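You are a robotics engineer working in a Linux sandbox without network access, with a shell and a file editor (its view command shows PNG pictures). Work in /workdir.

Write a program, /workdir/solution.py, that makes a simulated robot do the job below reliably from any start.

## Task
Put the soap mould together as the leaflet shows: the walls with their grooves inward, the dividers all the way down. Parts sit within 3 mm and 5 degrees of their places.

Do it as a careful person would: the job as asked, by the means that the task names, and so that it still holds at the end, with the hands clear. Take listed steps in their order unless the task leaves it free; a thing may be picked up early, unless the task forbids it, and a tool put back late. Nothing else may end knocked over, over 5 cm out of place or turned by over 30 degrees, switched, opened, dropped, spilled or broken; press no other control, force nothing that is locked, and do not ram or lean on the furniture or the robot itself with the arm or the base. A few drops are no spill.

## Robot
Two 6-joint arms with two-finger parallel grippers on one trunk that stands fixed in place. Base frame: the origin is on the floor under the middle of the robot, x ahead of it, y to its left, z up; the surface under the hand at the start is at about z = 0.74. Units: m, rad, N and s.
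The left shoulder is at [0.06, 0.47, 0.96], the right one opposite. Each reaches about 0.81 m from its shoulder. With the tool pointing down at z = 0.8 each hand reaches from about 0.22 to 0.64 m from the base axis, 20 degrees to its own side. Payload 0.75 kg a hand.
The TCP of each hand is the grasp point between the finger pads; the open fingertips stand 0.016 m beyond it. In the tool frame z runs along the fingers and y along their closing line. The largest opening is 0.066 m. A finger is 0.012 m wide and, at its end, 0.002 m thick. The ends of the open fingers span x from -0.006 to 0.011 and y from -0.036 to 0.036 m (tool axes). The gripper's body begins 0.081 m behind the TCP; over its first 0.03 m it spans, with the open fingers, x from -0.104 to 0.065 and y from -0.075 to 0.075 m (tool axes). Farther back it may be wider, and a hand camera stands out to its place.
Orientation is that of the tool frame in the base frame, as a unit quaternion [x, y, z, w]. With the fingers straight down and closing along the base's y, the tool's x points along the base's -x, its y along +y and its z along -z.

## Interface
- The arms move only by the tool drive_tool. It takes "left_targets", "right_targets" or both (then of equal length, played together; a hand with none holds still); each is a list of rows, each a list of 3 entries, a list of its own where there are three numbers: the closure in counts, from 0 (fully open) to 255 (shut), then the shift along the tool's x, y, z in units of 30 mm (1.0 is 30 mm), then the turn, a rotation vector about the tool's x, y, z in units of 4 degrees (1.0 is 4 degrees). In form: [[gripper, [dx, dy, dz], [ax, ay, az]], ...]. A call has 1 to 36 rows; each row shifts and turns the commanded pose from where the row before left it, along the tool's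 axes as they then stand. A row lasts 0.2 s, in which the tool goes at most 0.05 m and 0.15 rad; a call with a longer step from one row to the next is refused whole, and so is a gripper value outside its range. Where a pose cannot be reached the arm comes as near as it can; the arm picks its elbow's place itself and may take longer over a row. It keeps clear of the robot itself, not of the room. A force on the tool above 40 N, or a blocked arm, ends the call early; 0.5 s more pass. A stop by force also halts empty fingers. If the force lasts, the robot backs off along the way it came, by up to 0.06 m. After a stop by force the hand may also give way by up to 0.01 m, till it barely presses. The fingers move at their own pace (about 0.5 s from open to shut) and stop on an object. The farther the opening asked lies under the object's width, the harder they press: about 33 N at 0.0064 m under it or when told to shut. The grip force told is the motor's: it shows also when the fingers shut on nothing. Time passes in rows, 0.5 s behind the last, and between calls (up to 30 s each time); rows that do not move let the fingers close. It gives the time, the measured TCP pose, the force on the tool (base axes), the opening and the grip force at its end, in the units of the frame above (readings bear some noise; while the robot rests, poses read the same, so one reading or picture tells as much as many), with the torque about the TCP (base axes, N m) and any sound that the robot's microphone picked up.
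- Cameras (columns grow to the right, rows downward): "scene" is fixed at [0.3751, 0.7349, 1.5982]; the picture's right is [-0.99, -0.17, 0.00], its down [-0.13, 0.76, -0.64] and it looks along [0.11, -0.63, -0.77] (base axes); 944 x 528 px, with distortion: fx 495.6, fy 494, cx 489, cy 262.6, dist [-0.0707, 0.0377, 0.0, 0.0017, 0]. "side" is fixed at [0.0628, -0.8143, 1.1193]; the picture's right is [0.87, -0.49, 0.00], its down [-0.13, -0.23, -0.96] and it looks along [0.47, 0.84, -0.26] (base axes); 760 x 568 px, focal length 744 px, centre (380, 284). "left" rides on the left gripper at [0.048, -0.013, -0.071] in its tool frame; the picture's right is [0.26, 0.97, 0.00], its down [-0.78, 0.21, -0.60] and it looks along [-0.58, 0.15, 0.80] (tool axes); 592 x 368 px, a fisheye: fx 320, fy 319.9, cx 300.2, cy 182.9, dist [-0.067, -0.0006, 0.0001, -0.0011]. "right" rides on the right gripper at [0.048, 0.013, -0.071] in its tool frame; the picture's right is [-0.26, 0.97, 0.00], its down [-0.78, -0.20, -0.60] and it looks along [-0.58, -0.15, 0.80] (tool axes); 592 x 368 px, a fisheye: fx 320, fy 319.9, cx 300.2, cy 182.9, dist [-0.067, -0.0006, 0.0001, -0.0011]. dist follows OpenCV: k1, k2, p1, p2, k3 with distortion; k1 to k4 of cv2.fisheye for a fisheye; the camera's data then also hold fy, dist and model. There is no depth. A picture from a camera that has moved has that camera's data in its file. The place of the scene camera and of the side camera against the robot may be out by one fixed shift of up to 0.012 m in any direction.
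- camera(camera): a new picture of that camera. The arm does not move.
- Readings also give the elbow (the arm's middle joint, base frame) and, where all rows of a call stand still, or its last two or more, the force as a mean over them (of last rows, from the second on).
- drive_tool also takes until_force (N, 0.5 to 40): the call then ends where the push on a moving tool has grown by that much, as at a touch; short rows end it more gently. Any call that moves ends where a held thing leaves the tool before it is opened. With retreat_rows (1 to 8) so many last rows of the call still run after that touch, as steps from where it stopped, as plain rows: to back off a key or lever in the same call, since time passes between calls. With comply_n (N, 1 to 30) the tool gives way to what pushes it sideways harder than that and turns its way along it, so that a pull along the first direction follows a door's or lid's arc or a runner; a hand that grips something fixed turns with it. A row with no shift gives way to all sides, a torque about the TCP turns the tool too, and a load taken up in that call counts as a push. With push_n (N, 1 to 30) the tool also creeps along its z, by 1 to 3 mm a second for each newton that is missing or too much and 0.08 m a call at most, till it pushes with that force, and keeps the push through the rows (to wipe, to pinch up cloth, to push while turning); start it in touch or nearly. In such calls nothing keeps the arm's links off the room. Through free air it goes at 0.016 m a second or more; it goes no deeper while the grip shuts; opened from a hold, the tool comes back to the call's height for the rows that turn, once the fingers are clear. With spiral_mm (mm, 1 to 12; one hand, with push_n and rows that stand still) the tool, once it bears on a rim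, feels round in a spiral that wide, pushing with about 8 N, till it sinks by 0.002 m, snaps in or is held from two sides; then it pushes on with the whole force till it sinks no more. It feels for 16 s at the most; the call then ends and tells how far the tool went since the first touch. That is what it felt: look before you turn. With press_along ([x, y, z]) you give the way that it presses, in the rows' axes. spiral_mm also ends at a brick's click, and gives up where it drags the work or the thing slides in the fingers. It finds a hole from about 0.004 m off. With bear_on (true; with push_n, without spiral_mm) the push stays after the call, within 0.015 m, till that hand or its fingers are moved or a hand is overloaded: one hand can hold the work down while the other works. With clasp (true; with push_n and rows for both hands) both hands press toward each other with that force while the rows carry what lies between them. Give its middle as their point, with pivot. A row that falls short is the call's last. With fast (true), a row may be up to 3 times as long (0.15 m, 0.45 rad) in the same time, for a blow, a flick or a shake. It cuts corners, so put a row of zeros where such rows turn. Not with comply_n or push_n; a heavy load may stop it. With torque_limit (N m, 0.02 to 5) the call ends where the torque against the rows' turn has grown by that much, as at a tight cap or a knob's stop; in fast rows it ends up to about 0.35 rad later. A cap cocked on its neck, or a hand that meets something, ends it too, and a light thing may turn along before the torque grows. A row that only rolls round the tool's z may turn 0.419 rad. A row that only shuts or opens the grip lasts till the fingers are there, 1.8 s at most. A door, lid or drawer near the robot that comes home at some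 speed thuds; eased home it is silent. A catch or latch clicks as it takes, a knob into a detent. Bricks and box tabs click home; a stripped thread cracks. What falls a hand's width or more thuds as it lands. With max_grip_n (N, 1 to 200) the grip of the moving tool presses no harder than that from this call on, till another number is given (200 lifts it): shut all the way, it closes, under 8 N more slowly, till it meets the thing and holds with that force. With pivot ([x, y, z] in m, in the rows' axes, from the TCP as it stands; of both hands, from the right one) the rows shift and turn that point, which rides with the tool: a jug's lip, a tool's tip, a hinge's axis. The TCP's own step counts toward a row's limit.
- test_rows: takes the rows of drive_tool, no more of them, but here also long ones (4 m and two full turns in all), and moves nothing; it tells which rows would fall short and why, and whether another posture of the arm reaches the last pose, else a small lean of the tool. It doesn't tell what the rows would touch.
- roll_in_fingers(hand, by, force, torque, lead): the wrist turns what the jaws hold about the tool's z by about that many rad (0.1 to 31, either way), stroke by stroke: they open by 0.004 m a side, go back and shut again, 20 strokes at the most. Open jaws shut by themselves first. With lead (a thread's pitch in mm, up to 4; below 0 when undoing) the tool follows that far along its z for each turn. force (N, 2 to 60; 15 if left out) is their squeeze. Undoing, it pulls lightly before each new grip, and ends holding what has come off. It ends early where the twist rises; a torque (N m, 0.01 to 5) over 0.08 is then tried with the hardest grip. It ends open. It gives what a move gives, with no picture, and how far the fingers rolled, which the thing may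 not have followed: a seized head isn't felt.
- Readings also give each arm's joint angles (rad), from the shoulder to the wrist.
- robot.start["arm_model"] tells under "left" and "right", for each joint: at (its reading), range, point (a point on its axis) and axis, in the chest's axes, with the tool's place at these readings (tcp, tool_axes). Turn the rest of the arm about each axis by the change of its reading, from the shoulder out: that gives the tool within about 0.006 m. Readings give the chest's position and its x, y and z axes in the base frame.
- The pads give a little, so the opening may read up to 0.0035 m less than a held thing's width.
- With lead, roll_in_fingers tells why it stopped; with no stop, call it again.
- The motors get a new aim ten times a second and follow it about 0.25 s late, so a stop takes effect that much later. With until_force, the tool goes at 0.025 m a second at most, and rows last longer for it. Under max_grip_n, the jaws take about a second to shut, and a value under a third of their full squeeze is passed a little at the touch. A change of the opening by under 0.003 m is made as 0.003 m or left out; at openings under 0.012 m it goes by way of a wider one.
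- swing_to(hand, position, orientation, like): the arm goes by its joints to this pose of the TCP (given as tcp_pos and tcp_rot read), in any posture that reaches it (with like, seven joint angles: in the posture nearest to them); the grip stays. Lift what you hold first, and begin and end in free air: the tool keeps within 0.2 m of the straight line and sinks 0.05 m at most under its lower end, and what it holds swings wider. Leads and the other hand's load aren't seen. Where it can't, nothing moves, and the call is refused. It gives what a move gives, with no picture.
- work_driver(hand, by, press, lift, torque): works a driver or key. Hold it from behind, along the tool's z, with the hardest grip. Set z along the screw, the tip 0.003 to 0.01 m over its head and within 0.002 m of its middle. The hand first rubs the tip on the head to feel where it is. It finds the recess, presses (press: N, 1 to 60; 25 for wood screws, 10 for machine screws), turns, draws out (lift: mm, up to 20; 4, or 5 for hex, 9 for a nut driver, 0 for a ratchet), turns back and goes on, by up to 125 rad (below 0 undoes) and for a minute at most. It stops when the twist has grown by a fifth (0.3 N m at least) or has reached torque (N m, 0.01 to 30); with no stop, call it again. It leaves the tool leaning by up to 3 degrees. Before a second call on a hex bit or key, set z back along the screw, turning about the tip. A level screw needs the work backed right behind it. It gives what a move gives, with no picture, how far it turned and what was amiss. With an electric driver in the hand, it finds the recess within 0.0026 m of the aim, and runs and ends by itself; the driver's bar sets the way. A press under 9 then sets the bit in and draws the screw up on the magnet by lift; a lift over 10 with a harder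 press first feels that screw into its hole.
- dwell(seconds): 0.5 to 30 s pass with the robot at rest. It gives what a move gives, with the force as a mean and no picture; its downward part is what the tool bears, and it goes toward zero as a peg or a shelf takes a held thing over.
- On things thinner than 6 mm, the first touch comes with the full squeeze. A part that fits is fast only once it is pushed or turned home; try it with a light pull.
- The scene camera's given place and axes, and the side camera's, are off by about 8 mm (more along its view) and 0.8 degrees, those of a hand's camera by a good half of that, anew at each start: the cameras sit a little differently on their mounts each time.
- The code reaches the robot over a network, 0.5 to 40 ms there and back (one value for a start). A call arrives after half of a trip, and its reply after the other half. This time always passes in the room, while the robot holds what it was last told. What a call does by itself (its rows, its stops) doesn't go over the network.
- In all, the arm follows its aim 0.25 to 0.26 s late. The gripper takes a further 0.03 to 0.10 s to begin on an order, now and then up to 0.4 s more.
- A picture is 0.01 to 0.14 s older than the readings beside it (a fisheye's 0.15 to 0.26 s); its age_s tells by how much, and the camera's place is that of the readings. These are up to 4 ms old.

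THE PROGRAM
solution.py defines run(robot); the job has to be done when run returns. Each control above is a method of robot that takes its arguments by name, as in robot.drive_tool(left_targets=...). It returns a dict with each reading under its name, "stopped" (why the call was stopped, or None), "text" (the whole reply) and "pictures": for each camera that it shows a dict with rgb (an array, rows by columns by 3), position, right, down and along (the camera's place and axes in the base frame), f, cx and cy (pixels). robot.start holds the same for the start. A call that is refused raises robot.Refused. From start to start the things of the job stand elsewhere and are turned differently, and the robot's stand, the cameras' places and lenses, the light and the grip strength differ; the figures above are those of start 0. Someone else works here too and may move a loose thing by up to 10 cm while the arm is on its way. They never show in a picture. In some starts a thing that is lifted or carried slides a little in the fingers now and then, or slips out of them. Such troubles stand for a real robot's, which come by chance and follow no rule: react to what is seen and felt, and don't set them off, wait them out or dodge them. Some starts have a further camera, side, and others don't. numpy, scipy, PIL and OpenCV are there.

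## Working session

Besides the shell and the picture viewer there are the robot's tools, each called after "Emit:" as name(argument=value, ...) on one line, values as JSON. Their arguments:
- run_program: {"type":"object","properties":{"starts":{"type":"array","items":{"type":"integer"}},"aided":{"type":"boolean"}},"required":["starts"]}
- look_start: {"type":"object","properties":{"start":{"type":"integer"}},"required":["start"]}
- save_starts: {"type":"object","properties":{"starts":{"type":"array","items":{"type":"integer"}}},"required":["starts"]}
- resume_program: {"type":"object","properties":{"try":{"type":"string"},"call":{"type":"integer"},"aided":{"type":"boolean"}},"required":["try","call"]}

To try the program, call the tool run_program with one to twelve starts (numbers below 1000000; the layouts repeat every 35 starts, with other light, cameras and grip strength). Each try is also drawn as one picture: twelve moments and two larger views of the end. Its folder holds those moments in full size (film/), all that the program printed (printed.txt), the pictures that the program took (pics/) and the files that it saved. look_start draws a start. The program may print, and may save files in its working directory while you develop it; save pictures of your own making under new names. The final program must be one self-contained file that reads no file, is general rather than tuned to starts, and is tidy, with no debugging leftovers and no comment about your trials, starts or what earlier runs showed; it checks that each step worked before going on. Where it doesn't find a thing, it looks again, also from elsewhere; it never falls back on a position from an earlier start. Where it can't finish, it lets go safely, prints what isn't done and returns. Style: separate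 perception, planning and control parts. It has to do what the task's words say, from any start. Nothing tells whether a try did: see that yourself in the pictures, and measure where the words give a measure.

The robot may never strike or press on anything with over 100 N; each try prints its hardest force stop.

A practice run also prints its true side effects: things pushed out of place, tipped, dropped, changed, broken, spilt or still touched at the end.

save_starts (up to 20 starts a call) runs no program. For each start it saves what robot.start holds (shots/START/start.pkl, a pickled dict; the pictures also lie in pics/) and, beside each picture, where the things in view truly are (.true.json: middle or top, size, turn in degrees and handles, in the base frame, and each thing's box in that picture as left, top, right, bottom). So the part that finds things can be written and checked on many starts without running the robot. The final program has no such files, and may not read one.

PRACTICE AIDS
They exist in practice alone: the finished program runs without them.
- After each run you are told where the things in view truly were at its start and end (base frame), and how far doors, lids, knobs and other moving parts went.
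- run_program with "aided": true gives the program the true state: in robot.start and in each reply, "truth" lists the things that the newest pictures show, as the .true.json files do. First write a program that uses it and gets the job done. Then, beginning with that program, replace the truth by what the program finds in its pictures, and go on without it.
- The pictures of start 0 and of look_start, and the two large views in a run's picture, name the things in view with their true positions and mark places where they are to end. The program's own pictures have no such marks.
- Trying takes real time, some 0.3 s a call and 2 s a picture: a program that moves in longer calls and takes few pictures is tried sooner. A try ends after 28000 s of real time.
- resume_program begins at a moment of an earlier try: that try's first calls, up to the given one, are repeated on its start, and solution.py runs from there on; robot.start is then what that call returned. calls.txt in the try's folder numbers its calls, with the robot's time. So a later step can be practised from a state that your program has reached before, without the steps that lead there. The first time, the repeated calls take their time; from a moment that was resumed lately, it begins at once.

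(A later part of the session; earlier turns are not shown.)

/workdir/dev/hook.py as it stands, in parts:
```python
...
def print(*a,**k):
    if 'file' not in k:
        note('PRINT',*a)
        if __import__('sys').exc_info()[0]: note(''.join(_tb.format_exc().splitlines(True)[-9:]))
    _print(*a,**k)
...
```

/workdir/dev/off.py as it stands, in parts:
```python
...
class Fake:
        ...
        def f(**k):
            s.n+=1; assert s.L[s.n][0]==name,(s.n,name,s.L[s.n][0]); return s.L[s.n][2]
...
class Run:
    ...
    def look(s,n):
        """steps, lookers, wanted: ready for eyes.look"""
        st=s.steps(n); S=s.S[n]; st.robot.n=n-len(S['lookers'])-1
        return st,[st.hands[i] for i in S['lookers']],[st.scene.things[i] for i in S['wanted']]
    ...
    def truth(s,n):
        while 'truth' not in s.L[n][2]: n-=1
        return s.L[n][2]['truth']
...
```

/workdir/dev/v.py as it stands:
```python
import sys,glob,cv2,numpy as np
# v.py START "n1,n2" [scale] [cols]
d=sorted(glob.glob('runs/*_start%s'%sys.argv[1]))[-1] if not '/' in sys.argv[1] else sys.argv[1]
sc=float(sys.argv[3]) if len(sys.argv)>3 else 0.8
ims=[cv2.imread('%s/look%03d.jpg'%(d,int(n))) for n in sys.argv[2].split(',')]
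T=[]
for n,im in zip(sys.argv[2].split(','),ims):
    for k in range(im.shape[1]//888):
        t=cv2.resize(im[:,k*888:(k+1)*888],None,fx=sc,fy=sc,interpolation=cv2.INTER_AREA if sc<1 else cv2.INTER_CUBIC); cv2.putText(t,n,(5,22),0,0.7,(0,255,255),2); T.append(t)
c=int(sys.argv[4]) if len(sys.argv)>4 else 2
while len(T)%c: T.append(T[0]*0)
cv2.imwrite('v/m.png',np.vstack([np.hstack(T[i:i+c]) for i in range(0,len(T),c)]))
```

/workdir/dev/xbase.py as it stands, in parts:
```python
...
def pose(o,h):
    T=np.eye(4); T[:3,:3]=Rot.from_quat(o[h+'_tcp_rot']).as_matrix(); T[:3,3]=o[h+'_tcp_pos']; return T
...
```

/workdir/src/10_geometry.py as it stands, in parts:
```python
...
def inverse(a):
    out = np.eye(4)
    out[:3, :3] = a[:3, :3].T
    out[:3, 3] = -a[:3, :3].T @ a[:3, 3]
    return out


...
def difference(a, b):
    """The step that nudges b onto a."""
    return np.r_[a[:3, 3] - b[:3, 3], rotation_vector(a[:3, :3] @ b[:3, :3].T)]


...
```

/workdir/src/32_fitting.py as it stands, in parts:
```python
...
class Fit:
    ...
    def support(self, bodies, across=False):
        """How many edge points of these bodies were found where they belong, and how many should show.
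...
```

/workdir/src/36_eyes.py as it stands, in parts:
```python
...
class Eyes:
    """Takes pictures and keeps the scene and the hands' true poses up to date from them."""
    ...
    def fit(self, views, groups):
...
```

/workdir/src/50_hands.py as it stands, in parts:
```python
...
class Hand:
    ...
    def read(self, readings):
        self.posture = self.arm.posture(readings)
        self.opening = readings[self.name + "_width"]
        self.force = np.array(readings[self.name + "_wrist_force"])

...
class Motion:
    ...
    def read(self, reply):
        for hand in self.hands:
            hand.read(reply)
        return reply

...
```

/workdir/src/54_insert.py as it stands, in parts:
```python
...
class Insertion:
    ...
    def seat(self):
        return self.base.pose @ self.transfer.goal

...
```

Emit:
run_program(starts=[215,226,227,228,229,230,231,232,233,234,235,236], aided=true)

```text
start 215: the program ran to its end; ended at 1041 s after 587 calls; force stops 0; side effects: none; picture: runs/024_start215/film.png
truly, at the start (base frame, m): soap mould base middle [0.579, -0.137, 0.765], turned 99.0 degrees; long side wall middle [0.554, 0.071, 0.762], turned 3.0 degrees; short end wall middle [0.501, 0.34, 0.762], turned -99.0 degrees; long side wall middle [0.541, 0.178, 0.762], turned -4.0 degrees; short end wall middle [0.576, 0.366, 0.762], turned -77.0 degrees; long divider middle [0.59, -0.399, 0.768], turned -15.0 degrees; short divider middle [0.578, -0.443, 0.777], turned -15.0 degrees; short divider middle [0.566, -0.488, 0.777], turned -15.0 degrees; short divider middle [0.554, -0.532, 0.777], turned -15.0 degrees; divider rack middle [0.572, -0.465, 0.754], turned -105.0 degrees
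truly, at the end (base frame, m): soap mould base middle [0.35, 0.036, 0.765], turned 177.0 degrees; long side wall middle [0.344, -0.053, 0.79], turned 176.0 degrees; short end wall middle [0.223, 0.043, 0.79], turned 87.0 degrees; long side wall middle [0.354, 0.125, 0.79], turned -3.0 degrees; short end wall middle [0.475, 0.03, 0.79], turned -93.0 degrees; long divider middle [0.349, 0.037, 0.79], turned -3.0 degrees; short divider middle [0.409, 0.034, 0.799], turned 87.0 degrees; short divider middle [0.29, 0.041, 0.799], turned 87.0 degrees; short divider middle [0.349, 0.038, 0.799], turned 87.0 degrees; divider rack middle [0.571, -0.467, 0.754], turned -105.0 degrees
Setback: a move was stopped: stopped in row 5 (left hand): the held thing left the tool; the commanded pose is now the measured one
Setback: a move was stopped: stopped in row 8 (right hand): the held thing left the tool; the commanded pose is now the measured one
The mould is complete.

start 226: the program ran to its end; ended at 746 s after 427 calls; force stops 0; side effects: none; picture: runs/024_start226/film.png
truly, at the start (base frame, m): soap mould base middle [0.533, -0.032, 0.765], turned -166.0 degrees; long side wall middle [0.641, 0.193, 0.762], turned -177.0 degrees; short end wall middle [0.564, 0.32, 0.762], turned -16.0 degrees; long side wall middle [0.57, 0.236, 0.762], turned 0.0 degrees; short end wall middle [0.536, 0.148, 0.762], turned -3.0 degrees; long divider middle [0.602, -0.295, 0.768], turned -24.0 degrees; short divider middle [0.583, -0.336, 0.777], turned -24.0 degrees; short divider middle [0.564, -0.378, 0.777], turned -24.0 degrees; short divider middle [0.545, -0.42, 0.777], turned -24.0 degrees; divider rack middle [0.574, -0.357, 0.754], turned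 -114.0 degrees
truly, at the end (base frame, m): soap mould base middle [0.362, 0.025, 0.765], turned 175.0 degrees; long side wall middle [0.354, -0.064, 0.79], turned 175.0 degrees; short end wall middle [0.488, 0.015, 0.79], turned -95.0 degrees; long side wall middle [0.37, 0.114, 0.79], turned -5.0 degrees; short end wall middle [0.238, 0.036, 0.79], turned 85.0 degrees; long divider middle [0.362, 0.026, 0.79], turned -5.0 degrees; short divider middle [0.422, 0.021, 0.799], turned 85.0 degrees; short divider middle [0.362, 0.027, 0.799], turned 85.0 degrees; short divider middle [0.303, 0.031, 0.799], turned 85.0 degrees; divider rack middle [0.574, -0.356, 0.754], turned -115.0 degrees
The mould is complete.

start 227: the program ran to its end; ended at 758 s after 424 calls; force stops 0; side effects: none; picture: runs/024_start227/film.png
truly, at the start (base frame, m): soap mould base middle [0.525, -0.055, 0.765], turned 33.0 degrees; long side wall middle [0.683, 0.16, 0.762], turned -5.0 degrees; short end wall middle [0.471, 0.338, 0.762], turned 144.0 degrees; long side wall middle [0.354, 0.24, 0.762], turned 177.0 degrees; short end wall middle [0.64, 0.439, 0.762], turned 64.0 degrees; long divider middle [0.547, -0.271, 0.768], turned 5.0 degrees; short divider middle [0.551, -0.317, 0.777], turned 5.0 degrees; short divider middle [0.555, -0.363, 0.777], turned 5.0 degrees; short divider middle [0.559, -0.409, 0.777], turned 5.0 degrees; divider rack middle [0.553, -0.34, 0.754], turned -85.0 degrees
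truly, at the end (base frame, m): soap mould base middle [0.359, 0.029, 0.765], turned 3.0 degrees; long side wall middle [0.355, 0.118, 0.79], turned 3.0 degrees; short end wall middle [0.233, 0.024, 0.79], turned 93.0 degrees; long side wall middle [0.363, -0.06, 0.79], turned -178.0 degrees; short end wall middle [0.485, 0.035, 0.79], turned -88.0 degrees; long divider middle [0.359, 0.03, 0.79], turned 3.0 degrees; short divider middle [0.419, 0.034, 0.799], turned 92.0 degrees; short divider middle [0.299, 0.028, 0.799], turned 92.0 degrees; short divider middle [0.358, 0.031, 0.799], turned 92.0 degrees; divider rack middle [0.553, -0.339, 0.754], turned -85.0 degrees
The mould is complete.

start 228: the program ran to its end; ended at 852 s after 490 calls; force stops 0; side effects: none; picture: runs/024_start228/film.png
truly, at the start (base frame, m): soap mould base middle [0.605, -0.092, 0.765], turned 14.0 degrees; long side wall middle [0.459, 0.108, 0.762], turned -3.0 degrees; short end wall middle [0.509, 0.229, 0.762], turned 9.0 degrees; long side wall middle [0.518, 0.179, 0.762], turned 1.0 degrees; short end wall middle [0.525, 0.36, 0.762], turned 2.0 degrees; long divider middle [0.607, -0.296, 0.768], turned 15.0 degrees; short divider middle [0.619, -0.34, 0.777], turned 15.0 degrees; short divider middle [0.631, -0.385, 0.777], turned 15.0 degrees; short divider middle [0.643, -0.429, 0.777], turned 15.0 degrees; divider rack middle [0.625, -0.362, 0.754], turned -75.0 degrees
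truly, at the end (base frame, m): soap mould base middle [0.353, 0.037, 0.765], turned 2.0 degrees; long side wall middle [0.357, -0.052, 0.79], turned -178.0 degrees; short end wall middle [0.229, 0.032, 0.79], turned 92.0 degrees; long side wall middle [0.35, 0.126, 0.79], turned 2.0 degrees; short end wall middle [0.48, 0.043, 0.79], turned -88.0 degrees; long divider middle [0.354, 0.038, 0.79], turned 2.0 degrees; short divider middle [0.294, 0.035, 0.799], turned 92.0 degrees; short divider middle [0.354, 0.038, 0.799], turned 92.0 degrees; short divider middle [0.414, 0.041, 0.799], turned 92.0 degrees; divider rack middle [0.624, -0.36, 0.754], turned -76.0 degrees
The mould is complete.

start 229: the program ran to its end; ended at 836 s after 486 calls; force stops 0; side effects: none; picture: runs/024_start229/film.png
truly, at the start (base frame, m): soap mould base middle [0.513, -0.042, 0.765], turned -179.0 degrees; long side wall middle [0.456, 0.116, 0.762], turned -7.0 degrees; short end wall middle [0.43, 0.339, 0.762], turned 27.0 degrees; long side wall middle [0.583, 0.252, 0.762], turned -5.0 degrees; short end wall middle [0.704, 0.394, 0.762], turned -9.0 degrees; long divider middle [0.599, -0.256, 0.768], turned 4.0 degrees; short divider middle [0.603, -0.302, 0.777], turned 4.0 degrees; short divider middle [0.606, -0.348, 0.777], turned 4.0 degrees; short divider middle [0.609, -0.394, 0.777], turned 4.0 degrees
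truly, at the end (base frame, m): soap mould base middle [0.351, 0.049, 0.765], turned 179.0 degrees; long side wall middle [0.35, -0.039, 0.79], turned 179.0 degrees; short end wall middle [0.225, 0.05, 0.79], turned 89.0 degrees; long side wall middle [0.352, 0.138, 0.79], turned -1.0 degrees; short end wall middle [0.477, 0.049, 0.79], turned -91.0 degrees; long divider middle [0.351, 0.05, 0.79], turned 0.0 degrees; short divider middle [0.412, 0.05, 0.799], turned 89.0 degrees; short divider middle [0.351, 0.05, 0.799], turned 89.0 degrees; short divider middle [0.291, 0.05, 0.799], turned 89.0 degrees; divider rack middle [0.604, -0.322, 0.754], turned -87.0 degrees
The mould is complete.

start 230: the program ran to its end; ended at 803 s after 442 calls; force stops 0; side effects: none; picture: runs/024_start230/film.png
truly, at the start (base frame, m): soap mould base middle [0.419, -0.091, 0.765], turned 114.0 degrees; long side wall middle [0.591, 0.134, 0.762], turned -177.0 degrees; short end wall middle [0.383, 0.271, 0.762], turned 179.0 degrees; long side wall middle [0.56, 0.209, 0.762], turned -5.0 degrees; short end wall middle [0.417, 0.331, 0.762], turned -16.0 degrees; long divider middle [0.533, -0.329, 0.768], turned 2.0 degrees; short divider middle [0.535, -0.375, 0.777], turned 2.0 degrees; short divider middle [0.536, -0.421, 0.777], turned 2.0 degrees; short divider middle [0.538, -0.467, 0.777], turned 2.0 degrees; divider rack middle [0.536, -0.398, 0.754], turned -88.0 degrees
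truly, at the end (base frame, m): soap mould base middle [0.306, 0.029, 0.765], turned 88.0 degrees; long side wall middle [0.218, 0.031, 0.79], turned 88.0 degrees; short end wall middle [0.311, 0.154, 0.79], turned -2.0 degrees; long side wall middle [0.396, 0.027, 0.79], turned -92.0 degrees; short end wall middle [0.303, -0.097, 0.79], turned 179.0 degrees; long divider middle [0.308, 0.029, 0.79], turned 88.0 degrees; short divider middle [0.308, 0.029, 0.799], turned -1.0 degrees; short divider middle [0.31, 0.088, 0.799], turned -1.0 degrees; short divider middle [0.306, -0.032, 0.799], turned -1.0 degrees; divider rack middle [0.536, -0.397, 0.754], turned -88.0 degrees
The mould is complete.

start 231: the program ran to its end; ended at 887 s after 484 calls; force stops 0; side effects: none; picture: runs/024_start231/film.png
truly, at the start (base frame, m): soap mould base middle [0.525, -0.058, 0.765], turned -169.0 degrees; long side wall middle [0.617, 0.147, 0.762], turned -172.0 degrees; short end wall middle [0.44, 0.356, 0.762], turned 162.0 degrees; long side wall middle [0.478, 0.277, 0.762], turned 179.0 degrees; short end wall middle [0.512, 0.447, 0.762], turned 6.0 degrees; long divider middle [0.576, -0.269, 0.768], turned -10.0 degrees; short divider middle [0.569, -0.314, 0.777], turned -10.0 degrees; short divider middle [0.561, -0.359, 0.777], turned -10.0 degrees; short divider middle [0.554, -0.405, 0.777], turned -10.0 degrees; divider rack middle [0.565, -0.337, 0.754], turned -100.0 degrees
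truly, at the end (base frame, m): soap mould base middle [0.38, 0.013, 0.765], turned 178.0 degrees; long side wall middle [0.376, -0.076, 0.79], turned 178.0 degrees; short end wall middle [0.505, 0.008, 0.79], turned -92.0 degrees; long side wall middle [0.383, 0.102, 0.79], turned -3.0 degrees; short end wall middle [0.254, 0.018, 0.79], turned 88.0 degrees; long divider middle [0.38, 0.014, 0.79], turned -2.0 degrees; short divider middle [0.44, 0.011, 0.799], turned 88.0 degrees; short divider middle [0.32, 0.016, 0.799], turned 88.0 degrees; short divider middle [0.38, 0.014, 0.799], turned 88.0 degrees; divider rack middle [0.56, -0.345, 0.754], turned -99.0 degrees
Setback: a move was stopped: stopped in row 4 (left hand): the held thing left the tool; the commanded pose is now the measured one
The mould is complete.

start 232: the program ran to its end; ended at 886 s after 505 calls; force stops 0; side effects: none; picture: runs/024_start232/film.png
truly, at the start (base frame, m): soap mould base middle [0.477, -0.062, 0.765], turned 172.0 degrees; long side wall middle [0.491, 0.17, 0.762], turned 161.0 degrees; short end wall middle [0.414, 0.383, 0.762], turned 155.0 degrees; long side wall middle [0.615, 0.278, 0.762], turned 2.0 degrees; short end wall middle [0.734, 0.352, 0.762], turned 169.0 degrees; long divider middle [0.508, -0.28, 0.768], turned 25.0 degrees; short divider middle [0.528, -0.322, 0.777], turned 25.0 degrees; short divider middle [0.547, -0.363, 0.777], turned 25.0 degrees; short divider middle [0.567, -0.405, 0.777], turned 25.0 degrees; divider rack middle [0.538, -0.342, 0.754], turned -65.0 degrees
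truly, at the end (base frame, m): soap mould base middle [0.355, 0.019, 0.765], turned 179.0 degrees; long side wall middle [0.353, -0.071, 0.79], turned 179.0 degrees; short end wall middle [0.229, 0.021, 0.79], turned 90.0 degrees; long side wall middle [0.355, 0.108, 0.79], turned 0.0 degrees; short end wall middle [0.48, 0.016, 0.79], turned -90.0 degrees; long divider middle [0.354, 0.018, 0.79], turned -1.0 degrees; short divider middle [0.294, 0.02, 0.799], turned 90.0 degrees; short divider middle [0.355, 0.018, 0.799], turned 89.0 degrees; short divider middle [0.414, 0.017, 0.799], turned 90.0 degrees; divider rack middle [0.537, -0.343, 0.754], turned -65.0 degrees
Setback: a move was stopped: stopped in row 7 (left hand): the held thing left the tool; the commanded pose is now the measured one
The mould is complete.

start 233: the program ran to its end; ended at 866 s after 470 calls; force stops 0; side effects: none; picture: runs/024_start233/film.png
truly, at the start (base frame, m): soap mould base middle [0.554, -0.149, 0.765], turned 169.0 degrees; long side wall middle [0.4, 0.061, 0.762], turned 168.0 degrees; short end wall middle [0.467, 0.242, 0.762], turned -166.0 degrees; long side wall middle [0.557, 0.177, 0.762], turned -3.0 degrees; short end wall middle [0.491, 0.375, 0.762], turned -83.0 degrees; long divider middle [0.465, -0.35, 0.768], turned 0.0 degrees; short divider middle [0.465, -0.396, 0.777], turned 0.0 degrees; short divider middle [0.465, -0.442, 0.777], turned 0.0 degrees; short divider middle [0.465, -0.488, 0.777], turned 0.0 degrees; divider rack middle [0.465, -0.419, 0.754], turned -90.0 degrees
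truly, at the end (base frame, m): soap mould base middle [0.352, 0.032, 0.765], turned 180.0 degrees; long side wall middle [0.353, -0.057, 0.79], turned 180.0 degrees; short end wall middle [0.227, 0.033, 0.79], turned 90.0 degrees; long side wall middle [0.353, 0.121, 0.79], turned 0.0 degrees; short end wall middle [0.478, 0.032, 0.79], turned -90.0 degrees; long divider middle [0.353, 0.032, 0.79], turned 180.0 degrees; short divider middle [0.293, 0.032, 0.799], turned 90.0 degrees; short divider middle [0.413, 0.032, 0.799], turned -90.0 degrees; short divider middle [0.353, 0.032, 0.799], turned -90.0 degrees; divider rack middle [0.465, -0.417, 0.754], turned -90.0 degrees
The mould is complete.

start 234: the program ran to its end; ended at 948 s after 504 calls; force stops 0; side effects: none; picture: runs/024_start234/film.png
truly, at the start (base frame, m): soap mould base middle [0.44, 0.051, 0.765], turned -174.0 degrees; long side wall middle [0.465, -0.111, 0.762], turned 179.0 degrees; short end wall middle [0.564, 0.36, 0.762], turned 2.0 degrees; long side wall middle [0.644, 0.266, 0.762], turned 173.0 degrees; short end wall middle [0.603, 0.454, 0.762], turned 20.0 degrees; long divider middle [0.475, -0.194, 0.768], turned -21.0 degrees; short divider middle [0.459, -0.237, 0.777], turned -21.0 degrees; short divider middle [0.443, -0.28, 0.777], turned -21.0 degrees; short divider middle [0.427, -0.323, 0.777], turned -21.0 degrees; divider rack middle [0.451, -0.258, 0.754], turned -111.0 degrees
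truly, at the end (base frame, m): soap mould base middle [0.351, 0.029, 0.765], turned 180.0 degrees; long side wall middle [0.351, -0.061, 0.79], turned 180.0 degrees; short end wall middle [0.476, 0.029, 0.79], turned -90.0 degrees; long side wall middle [0.351, 0.118, 0.79], turned 0.0 degrees; short end wall middle [0.224, 0.029, 0.79], turned 90.0 degrees; long divider middle [0.351, 0.03, 0.79], turned 180.0 degrees; short divider middle [0.411, 0.03, 0.799], turned 90.0 degrees; short divider middle [0.291, 0.029, 0.799], turned 90.0 degrees; short divider middle [0.351, 0.03, 0.799], turned -90.0 degrees; divider rack middle [0.444, -0.268, 0.754], turned -109.0 degrees
Setback: the right hand cannot reach so far
Setback: a move was stopped: stopped in row 6 (right hand): the held thing left the tool; the commanded pose is now the measured one
The mould is complete.

start 235: the program ran to its end; ended at 887 s after 484 calls; force stops 0; side effects: none; picture: runs/024_start235/film.png
truly, at the start (base frame, m): soap mould base middle [0.559, -0.043, 0.765], turned -172.0 degrees; long side wall middle [0.63, 0.153, 0.762], turned 1.0 degrees; short end wall middle [0.614, 0.298, 0.762], turned 11.0 degrees; long side wall middle [0.495, 0.245, 0.762], turned -1.0 degrees; short end wall middle [0.355, 0.348, 0.762], turned 162.0 degrees; long divider middle [0.595, -0.247, 0.768], turned -26.0 degrees; short divider middle [0.575, -0.288, 0.777], turned -26.0 degrees; short divider middle [0.555, -0.33, 0.777], turned -26.0 degrees; short divider middle [0.535, -0.371, 0.777], turned -26.0 degrees; divider rack middle [0.565, -0.309, 0.754], turned -116.0 degrees
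truly, at the end (base frame, m): soap mould base middle [0.354, 0.016, 0.765], turned -180.0 degrees; long side wall middle [0.353, 0.106, 0.79], turned 1.0 degrees; short end wall middle [0.48, 0.018, 0.79], turned -89.0 degrees; long side wall middle [0.355, -0.073, 0.79], turned -180.0 degrees; short end wall middle [0.229, 0.016, 0.79], turned 91.0 degrees; long divider middle [0.354, 0.017, 0.79], turned 1.0 degrees; short divider middle [0.414, 0.019, 0.799], turned 91.0 degrees; short divider middle [0.354, 0.017, 0.799], turned 91.0 degrees; short divider middle [0.295, 0.016, 0.799], turned 91.0 degrees; divider rack middle [0.558, -0.319, 0.754], turned -114.0 degrees
Setback: a move was stopped: stopped in row 6 (right hand): the held thing left the tool; the commanded pose is now the measured one
The mould is complete.

start 236: the program ran to its end; ended at 781 s after 446 calls; force stops 0; side effects: none; picture: runs/024_start236/film.png
truly, at the start (base frame, m): soap mould base middle [0.444, 0.036, 0.765], turned -110.0 degrees; long side wall middle [0.531, 0.281, 0.762], turned 4.0 degrees; short end wall middle [0.374, 0.421, 0.762], turned -30.0 degrees; long side wall middle [0.635, 0.35, 0.762], turned 0.0 degrees; short end wall middle [0.71, 0.427, 0.762], turned -155.0 degrees; long divider middle [0.496, -0.232, 0.768], turned -16.0 degrees; short divider middle [0.483, -0.276, 0.777], turned -16.0 degrees; short divider middle [0.471, -0.32, 0.777], turned -16.0 degrees; short divider middle [0.458, -0.364, 0.777], turned -16.0 degrees; divider rack middle [0.477, -0.298, 0.754], turned -106.0 degrees
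truly, at the end (base frame, m): soap mould base middle [0.313, 0.034, 0.765], turned -95.0 degrees; long side wall middle [0.225, 0.041, 0.79], turned 85.0 degrees; short end wall middle [0.324, 0.158, 0.79], turned -5.0 degrees; long side wall middle [0.402, 0.027, 0.79], turned -95.0 degrees; short end wall middle [0.303, -0.092, 0.79], turned 175.0 degrees; long divider middle [0.314, 0.034, 0.79], turned 85.0 degrees; short divider middle [0.318, 0.094, 0.799], turned -5.0 degrees; short divider middle [0.309, -0.027, 0.799], turned -5.0 degrees; short divider middle [0.313, 0.034, 0.799], turned 175.0 degrees; divider rack middle [0.476, -0.298, 0.754], turned -106.0 degrees
The mould is complete.
```

```bash
cd /workdir; python3 dev/chk.py 024 2>&1 | awk '{printf "%s:%s ",$1,$4}'; echo; for s in 231 232 234 235; do echo "== $s"; grep -E "^\[[0-9]+\] (TAKE|SLIDE|STOPPED|PRINT|ONWARD|SOUND|  surveyed .+)" runs/024_start$s/notes.txt | grep -B1 -A3 -E "STOPPED|cannot" | grep -v "Setback: a move" | cut -c1-125; done
```

```text
024_start215:2.2 024_start226:2.0 024_start227:2.2 024_start228:2.3 024_start229:2.3 024_start230:2.3 024_start231:1.0 024_start232:1.6 024_start233:1.2 024_start234:1.6 024_start235:3.0 024_start236:1.7 
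== 231
[56] SLIDE [0.01 0.01] [ 0.53 -0.05] 11 -> [0.35 0.03] 0
[75] STOPPED stopped in row 4 (left hand): the held thing left the tool; the commanded pose is now the measured one
[118] TAKE left side wall 0 c1.6 off-13 tilt-0 lean0
[155] TAKE left side wall 1 c4.7 off13 tilt-20 lean0
== 232
[134] TAKE left end wall 3 c3.0 off-11 tilt15 lean0
[148] STOPPED stopped in row 7 (left hand): the held thing left the tool; the commanded pose is now the measured one
[187]   surveyed LOOSE end wall [439. 398. 748.] [145.  -0.  91.]
[187] TAKE left end wall EDGE c9.6 off-30 tilt20 lean0
== 234
[215] TAKE right long divider 4 c2.4 off-13 tilt5 lean0
[233] PRINT Setback: the right hand cannot reach so far
[255] STOPPED stopped in row 6 (right hand): the held thing left the tool; the commanded pose is now the measured one
[255] SOUND heard: thud
[295]   surveyed LOOSE long divider [ 652. -267.  742.] [-30.   0.  92.]
== 235
[313] TAKE right short divider 6 c2.3 off-19 tilt5 lean0
[327] STOPPED stopped in row 6 (right hand): the held thing left the tool; the commanded pose is now the measured one
[366]   surveyed LOOSE short divider [ 523. -316.  800.] [-30.  -0.  -1.]
[366] TAKE right short divider 6 c2.2 off-19 tilt5 lean0
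```

```bash
cd /workdir; grep -A26 -E "^\[215\] TAKE" runs/024_start234/notes.txt | grep -vE "^ +[~^]+" | cut -c1-170; grep -E "^\[(29[5-9]|3[0-4][0-9])\] (TAKE|ONWARD|PRINT)" runs/024_start234/notes.txt | cut -c1-150; sed -n 230,256p runs/024_start234/calls.txt | cut -c1-90 | head -30
```

```text
[215] TAKE right long divider 4 c2.4 off-13 tilt5 lean0
[220]   look long  191/208 corr r[-0.2  0.8 -0.8]
[223]       reach r [[-2.1,2.5,0.1],[0.8,0.1,1.1]]
[225]   look long  217/229 corr r[-0.   0.3 -0.1]
[226]   closed in [ 1.1  -0.29 -0.71] rot [ 0.15 -0.16  0.05]
[228]   taken w3.1 grip [-1.03  0.   -0.8 ]
[233]   look long  196/304 base 790/921 corr l[-0.8 -1.2 -0. ] r[ 0.7  1.3 -0.9]
[233]     miss x-58.7 y3.1,-2.7 z-0.7,0.3 roll-0.3 grip [60.6 -0.6 20.3] [-0.7 -0.3  1. ] sd [0.21 0.43 0.41] F [-4. -9.  0.]
[233] PRINT Setback: the right hand cannot reach so far
[233]   File "solution.py", line 2924, in _reach
    try: _reach0(self,goals,*a,**k)
  File "solution.py", line 2374, in reach
    self.follow({hand: hand.run_up(tool) for hand, tool in goals.items()})
  File "solution.py", line 2292, in run_up
    raise Trouble(f"the {self.name} hand cannot reach so far")
<run_path>.Trouble: the right hand cannot reach so far

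[236] LOOK ROUND
[255] STOPPED stopped in row 6 (right hand): the held thing left the tool; the commanded pose is now the measured one
[255] SOUND heard: thud
[255] PRINT Setback: a move was stopped: stopped in row 6 (right hand): the held thing left the tool; the commanded pose is now the measured one
[255]     ~~~~~~~~~~~~~~~~~~^^^^^^^^^^^^^^^^^^^^^^^^^^^^^^^^^^^^^^^^^^^^^^^^^^^^^^^^^^^^^^^^^^^^^^^^
        (x, hand.arm.side * y, 1.05), hand.arm.side * yaw * DEG, tilt * DEG)), 0.09) for hand in self.hands})
  File "solution.py", line 2366, in follow
[295] TAKE right long divider EDGE c10.1 off-44 tilt20 lean0
[307] ONWARD left long divider 4 c10.1 off13 tilt0 lean0 MEET [0.32 0.05 0.9 ] [150.  18.  52.]
[307] TAKE left long divider 4 c10.1 off13 tilt0 lean0 MEET [0.32 0.05 0.9 ] [150.  18.  52.]
230 419.5 s drive_tool
231 420.6 s dwell
232 420.7 s camera
233 420.8 s camera
234 426.4 s drive_tool
235 428.8 s drive_tool
236 430.7 s drive_tool
237 436.7 s drive_tool
238 444.4 s drive_tool
239 447.3 s drive_tool
240 448.5 s dwell
241 448.5 s camera
242 448.6 s camera
243 455.0 s drive_tool
244 456.2 s dwell
245 456.2 s camera
246 456.3 s camera
247 459.1 s drive_tool
248 460.2 s dwell
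249 460.3 s camera
250 460.3 s camera
251 463.1 s drive_tool
252 464.3 s dwell
253 464.3 s camera
254 464.4 s camera
255 466.4 s drive_tool
256 467.9 s drive_tool
```

```bash
cd /workdir; python3 dev/v.py runs/024_start234 "225,233" 0.8 2; cat > /tmp/q.py <<'EOF'
exec(open('/workdir/dev/off.py').read())
r=Run('024_start234')
for k in (226,228,229,230,231,233,235,240,248,252):
    t=[t for t in r.truth(k) if t['name']=='long divider']; o=r.L[k][2]
    print(k,r.L[k][0],t and (t[0]['centre'],t[0]['yaw']),o.get('right_tcp_pos'),o.get('right_width'))
f0=Eyes.find_again
def fa(s,fit,part):
    b=part.pose.copy(); a=(fit.support([part]),fit.support([part],True)); r=f0(s,fit,part); print(r,a,difference(part.pose,b)[:3]@b[:3,:3]*1000); return r
Eyes.find_again=fa
st,hands,wanted=r.look(233); s0=wanted[0].seat.copy(); f=st.eyes.look(hands,wanted); print(f.support(wanted[:1]),f.support(wanted[:1],True),difference(inverse(wanted[0].seat),inverse(s0))*1000)
EOF
python3 /tmp/q.py
```

```text
226 drive_tool ([0.475, -0.194, 0.768], -21.0) [0.4597, -0.193, 0.7815] 0.0203
228 drive_tool ([0.471, -0.193, 0.816], -20.0) [0.4576, -0.1931, 0.8509] 0.0031
229 drive_tool ([0.351, 0.027, 0.836], 0.0) [0.3389, 0.0194, 0.8708] 0.0031
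230 drive_tool ([0.351, 0.028, 0.835], 0.0) [0.3392, 0.0203, 0.8703] 0.0031
231 dwell ([0.351, 0.028, 0.835], 0.0) [0.3392, 0.0204, 0.8703] 0.0031
233 camera ([0.351, 0.028, 0.835], 0.0) None None
235 drive_tool ([0.352, 0.027, 0.835], 0.0) [0.34, 0.0197, 0.8698] 0.0031
240 dwell ([0.328, -0.364, 1.028], -174.0) [0.3567, -0.3642, 1.0582] 0.0031
248 dwell ([0.51, -0.463, 1.022], -84.0) [0.5083, -0.4381, 1.0537] 0.0031
252 dwell ([0.504, -0.314, 1.019], -114.0) [0.514, -0.3007, 1.0576] 0.0031
True ((72, 286), (25, 84)) [-61.28   0.15 -16.39]
(196, 302) (48, 112) [ 61.75  -0.31  21.28 -12.89   1.87   3.31]
```

View /workdir/v/m.png

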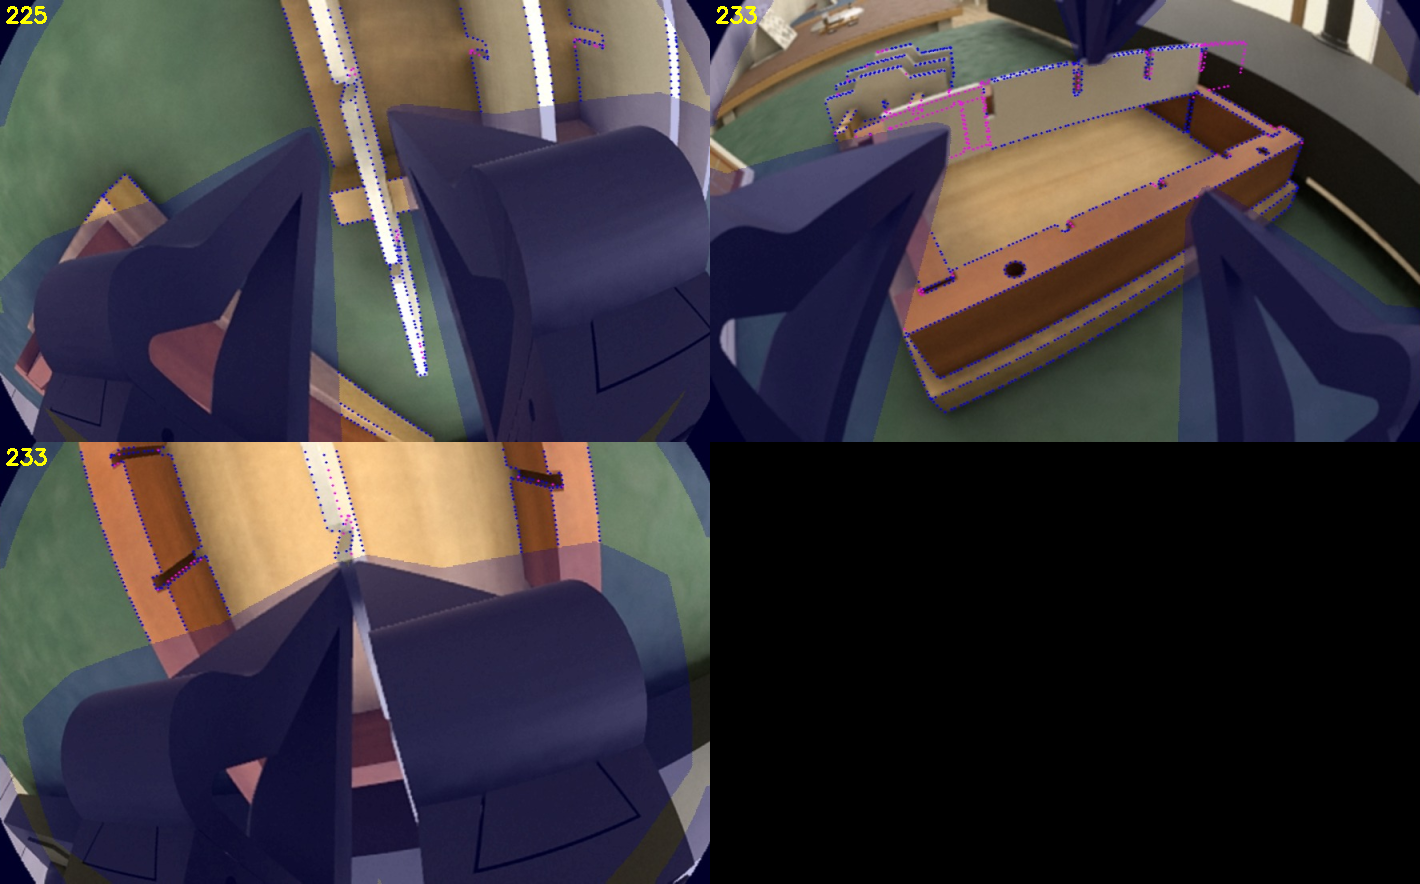

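```bash
cd /workdir && ls && wc -l src/* && cat dev/build.sh && ls runs | tail -15
```

```text
bak
dev
pics
runs
shots
solution.py
src
start0
v
    17 src/00_head.py
    98 src/10_geometry.py
   159 src/20_parts.py
   109 src/22_arm.py
    22 src/24_mould.py
   112 src/30_pictures.py
   328 src/32_fitting.py
    86 src/33_calibration.py
   157 src/34_finding.py
   258 src/35_scene.py
   175 src/36_eyes.py
   109 src/40_clear.py
   161 src/42_transfers.py
   177 src/43_planner.py
   172 src/44_station.py
    60 src/46_sights.py
   171 src/50_hands.py
   217 src/52_steps.py
   106 src/54_insert.py
   121 src/60_job.py
  2815 total
#!/bin/bash
# build.sh [extra files]: joins the sources into solution.py
cd /workdir; python3 - "$@" <<'PY'
import glob,sys
parts=[open(f).read().strip('\n') for f in sorted(glob.glob('src/*.py'))+sys.argv[1:]]
open('solution.py','w').write('\n\n\n'.join(parts)+'\n')
PY
python3 -c "import solution" && wc -l solution.py
023_start7
023_start8
023_start9
024_start215
024_start226
024_start227
024_start228
024_start229
024_start230
024_start231
024_start232
024_start233
024_start234
024_start235
024_start236
```

```bash
cd /workdir && cat src/36_eyes.py
```

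```text
# ============================================================================
# Perception: looking with the hands' cameras
# ============================================================================

class HandView(View):
    """A picture from a hand's camera. Its body is the tool, as it stood then."""

    def __init__(self, hand, picture, arms):
        super().__init__(picture, Body(hand.tool), hand.calibration.mount)
        self.hand = hand
        self.arms = arms        # the posture and the opening of each hand

    @property
    def posture(self):
        return self.arms[self.hand][0]

    def hide_arms(self, more=()):
        pieces = list(more)
        for hand, (posture, opening) in self.arms.items():
            gripper = fingers(between(BLADE, 7), opening) + fingers(between(KNUCKLE, 5), opening)
            gripper += [] if hand is self.hand else GRIPPER_POINTS
            tool = hand.calibration.tool(posture)
            pieces += hand.calibration.links(posture) + [carry(tool, points) for points in gripper]
        self.hide(pieces)

    def reset(self, more=()):
        """Place the camera by the calibration alone."""
        self.mount, self.body.pose = self.hand.calibration.mount, self.hand.calibration.tool(self.posture)
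        self.hide_arms(more)

    def tie(self):
        return Tie(None, self.body, self.hand.calibration.tool(self.posture), [1.5 * MM] * 3 + [0.25 * DEG] * 3)


class Eyes:
    """Takes pictures and keeps the scene and the hands' true poses up to date from them."""

    def __init__(self, robot, hands, scene):
        self.robot, self.hands, self.scene = robot, hands, scene
        self.latest = {}        # each hand's last picture
        self.calibrated = False

    def views(self, hands):
        """A picture from each of these hands, once the arms have come to rest."""
        readings = self.robot.dwell(seconds=0.6)
        for hand in self.hands:
            hand.read(readings)
        views = []
        for hand in hands:
            data = self.robot.camera(camera=hand.name)["pictures"][hand.name]
            picture = Picture(data, self.latest[hand].cast if hand in self.latest else None)
            self.latest[hand] = picture
            views.append(HandView(hand, picture, {other: (other.posture, other.opening) for other in self.hands}))
        return views

    def calibrate(self, views):
        """Find the arms' errors from the base, which is sought in each picture by itself."""
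        self.scene.forget()
        for hand in self.hands:
            hand.calibration.forget()
        sightings = []
        for view in views:
            view.reset()
            score, where = rectangles(evidence([view], [BOARD], [BASE_TOP]), BASE.length, BASE.thickness, 1)[0]
            if score > 0.35:
                base = Body(where, BASE)
                ties = [table_tie(base, 0.05, 0.5), Tie(None, view.body, view.body.pose, [6 * MM] * 3 + [3 * DEG] * 3)]
                found, total = Fit([view], [base], ties).solve((24, 12, 6, 3)).support([base])
                if found > max(50, 0.65 * total):
                    sightings.append((found, view, base.pose))
        base = self.scene.base
        sightings = max(([other for other in sightings if self.agree(one[2], other[2])] for one in sightings),
                        key=lambda agreeing: sum(found ** 2 for found, _, _ in agreeing), default=[])
        if {view.hand for _, view, _ in sightings} != set(self.hands):
            raise Trouble("the base was not seen by both hands")
        base.pose = max(sightings, key=lambda sighting: sighting[0])[2].copy()
        for _, view, where in sightings:
            if where[:3, 0] @ base.pose[:3, 0] < 0:
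                where = turned_round(where)
            view.body.pose = base.pose @ inverse(where) @ view.body.pose
        self.adjust([view for _, view, _ in sightings], [base], (12, 6, 3))
        for view in views:
            view.reset()
        self.adjust(views, [base], (12, 6, 3))

    @staticmethod
    def agree(a, b):
        return np.linalg.norm((a - b)[:2, 3]) < 80 * MM and abs(wrap(yaw_of(a) - yaw_of(b), math.pi)) < 20 * DEG

    def adjust(self, views, things, reaches):
        """Fit the calibrations, the cameras and these things to the views, all at once."""
        ties = [hand.calibration for hand in self.hands] + resting_ties(things, 0.03, 0.2)
        ties += [Reading(view.hand.calibration, view.posture, view.body) for view in views]
        return Fit(views, things, ties).solve(reaches)

    def survey(self, views):
        """Find all things in these views of the whole table. Returns those that were not found."""
        scene, first = self.scene, not self.calibrated
        if first:
            self.calibrate(views)
        else:
            for view in views:
                view.reset([hand.load.corners(hand.calibration.tool(posture) @ hand.load.seat)
                            for hand, (posture, _) in view.arms.items() if hand.load is not None])
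        finder = Finder(scene, views)
        for thing in [scene.base] if first else scene.standing():
            finder.confirm(thing)
        finder.find_missing()
        if first and finder.found:
            self.adjust(views, finder.found, (8, 4, 2.5))
            finder.find_missing()
        if first and not finder.missing():
            for hand in self.hands:
                hand.calibration.find_fingertips([view.picture for view in views if view.hand is hand])
            self.calibrated = True
        if not finder.missing():
            scene.chart_table(views)
        for thing in scene.things:
            thing.lost = thing in finder.missing()
        return finder.missing()

    def fit(self, views, groups):
        resting = [thing for thing in self.scene.things if not thing.held]
        ties, loads = resting_ties(resting) + [view.tie() for view in views], []
        for view in views:
            load = view.hand.load
            if load is not None:
                loads.append(load)
                load.pose = view.body.pose @ load.seat
                ties.append(grip_tie(view.body, load, load.seat, load.by_edges))
        return Fit(views, resting + loads, ties).solve_warily(groups)

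    def find_again(self, fit, part):
        """Whether a part has slid along its length or swung between the pads; if so, its pose is put right."""
        def merit(fit):
            return fit.share([part]) + fit.share([part], across=True)

        seen, others = part.pose, [body for body in fit.bodies if body is not part]
        starts = [seen @ pose((shift * MM, 0, 0)) for shift in range(-102, 103, 12)]
        if part.held:
            tool = next(view.body.pose for view in fit.views if view.hand is part.carrier)
            starts += [tool @ pose(PAD, (0, angle * DEG, 0)) @ pose(-PAD) @ part.seat
                       for angle in (-9, 9, -18, 18, -28, 28, -40, 40, -52, 52)]
        best, found = merit(fit) + 0.3, seen
        for start in starts:
            part.pose = start
            tie = grip_tie(None, part, start, part.held and part.by_edges)
            trial = merit(Fit(fit.views, [part], [tie], others).solve((20, 10, 5, 2.5)))
            if trial > best and part.moved_from(seen) > 8 * MM:
                best, found = trial, part.pose
        part.pose = found
        if found is not seen and part.held:
            part.seat = inverse(tool) @ found
        elif found is not seen and part.carrier is not None:
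            part.release()
        return found is not seen

    def look(self, hands, wanted):
        """Refine the poses of these hands and of all that they see. The wanted things have to be among that."""
        views, groups = self.views(hands), [self.scene.group(thing) for thing in wanted]
        for view in views:
            view.hide_arms()
        fit = self.fit(views, groups)
        for part in [thing for thing in wanted if thing in self.scene.parts]:
            doubtful = fit.share([part]) < 0.5 or fit.share([part], across=True) < (0.4 if part.held else 0.6)
            if doubtful and self.find_again(fit, part):
                fit = self.fit(views, groups)
        for group in groups:
            if fit.share(group) < 0.4:
                raise Trouble(f"the {group[0]} is not where it was")
        for view in views:
            view.hand.correction = difference(view.body.pose, view.hand.calibration.tool(view.posture))
            if view.hand.load is not None:
                view.hand.load.seat = inverse(view.body.pose) @ view.hand.load.pose
        return fit
```

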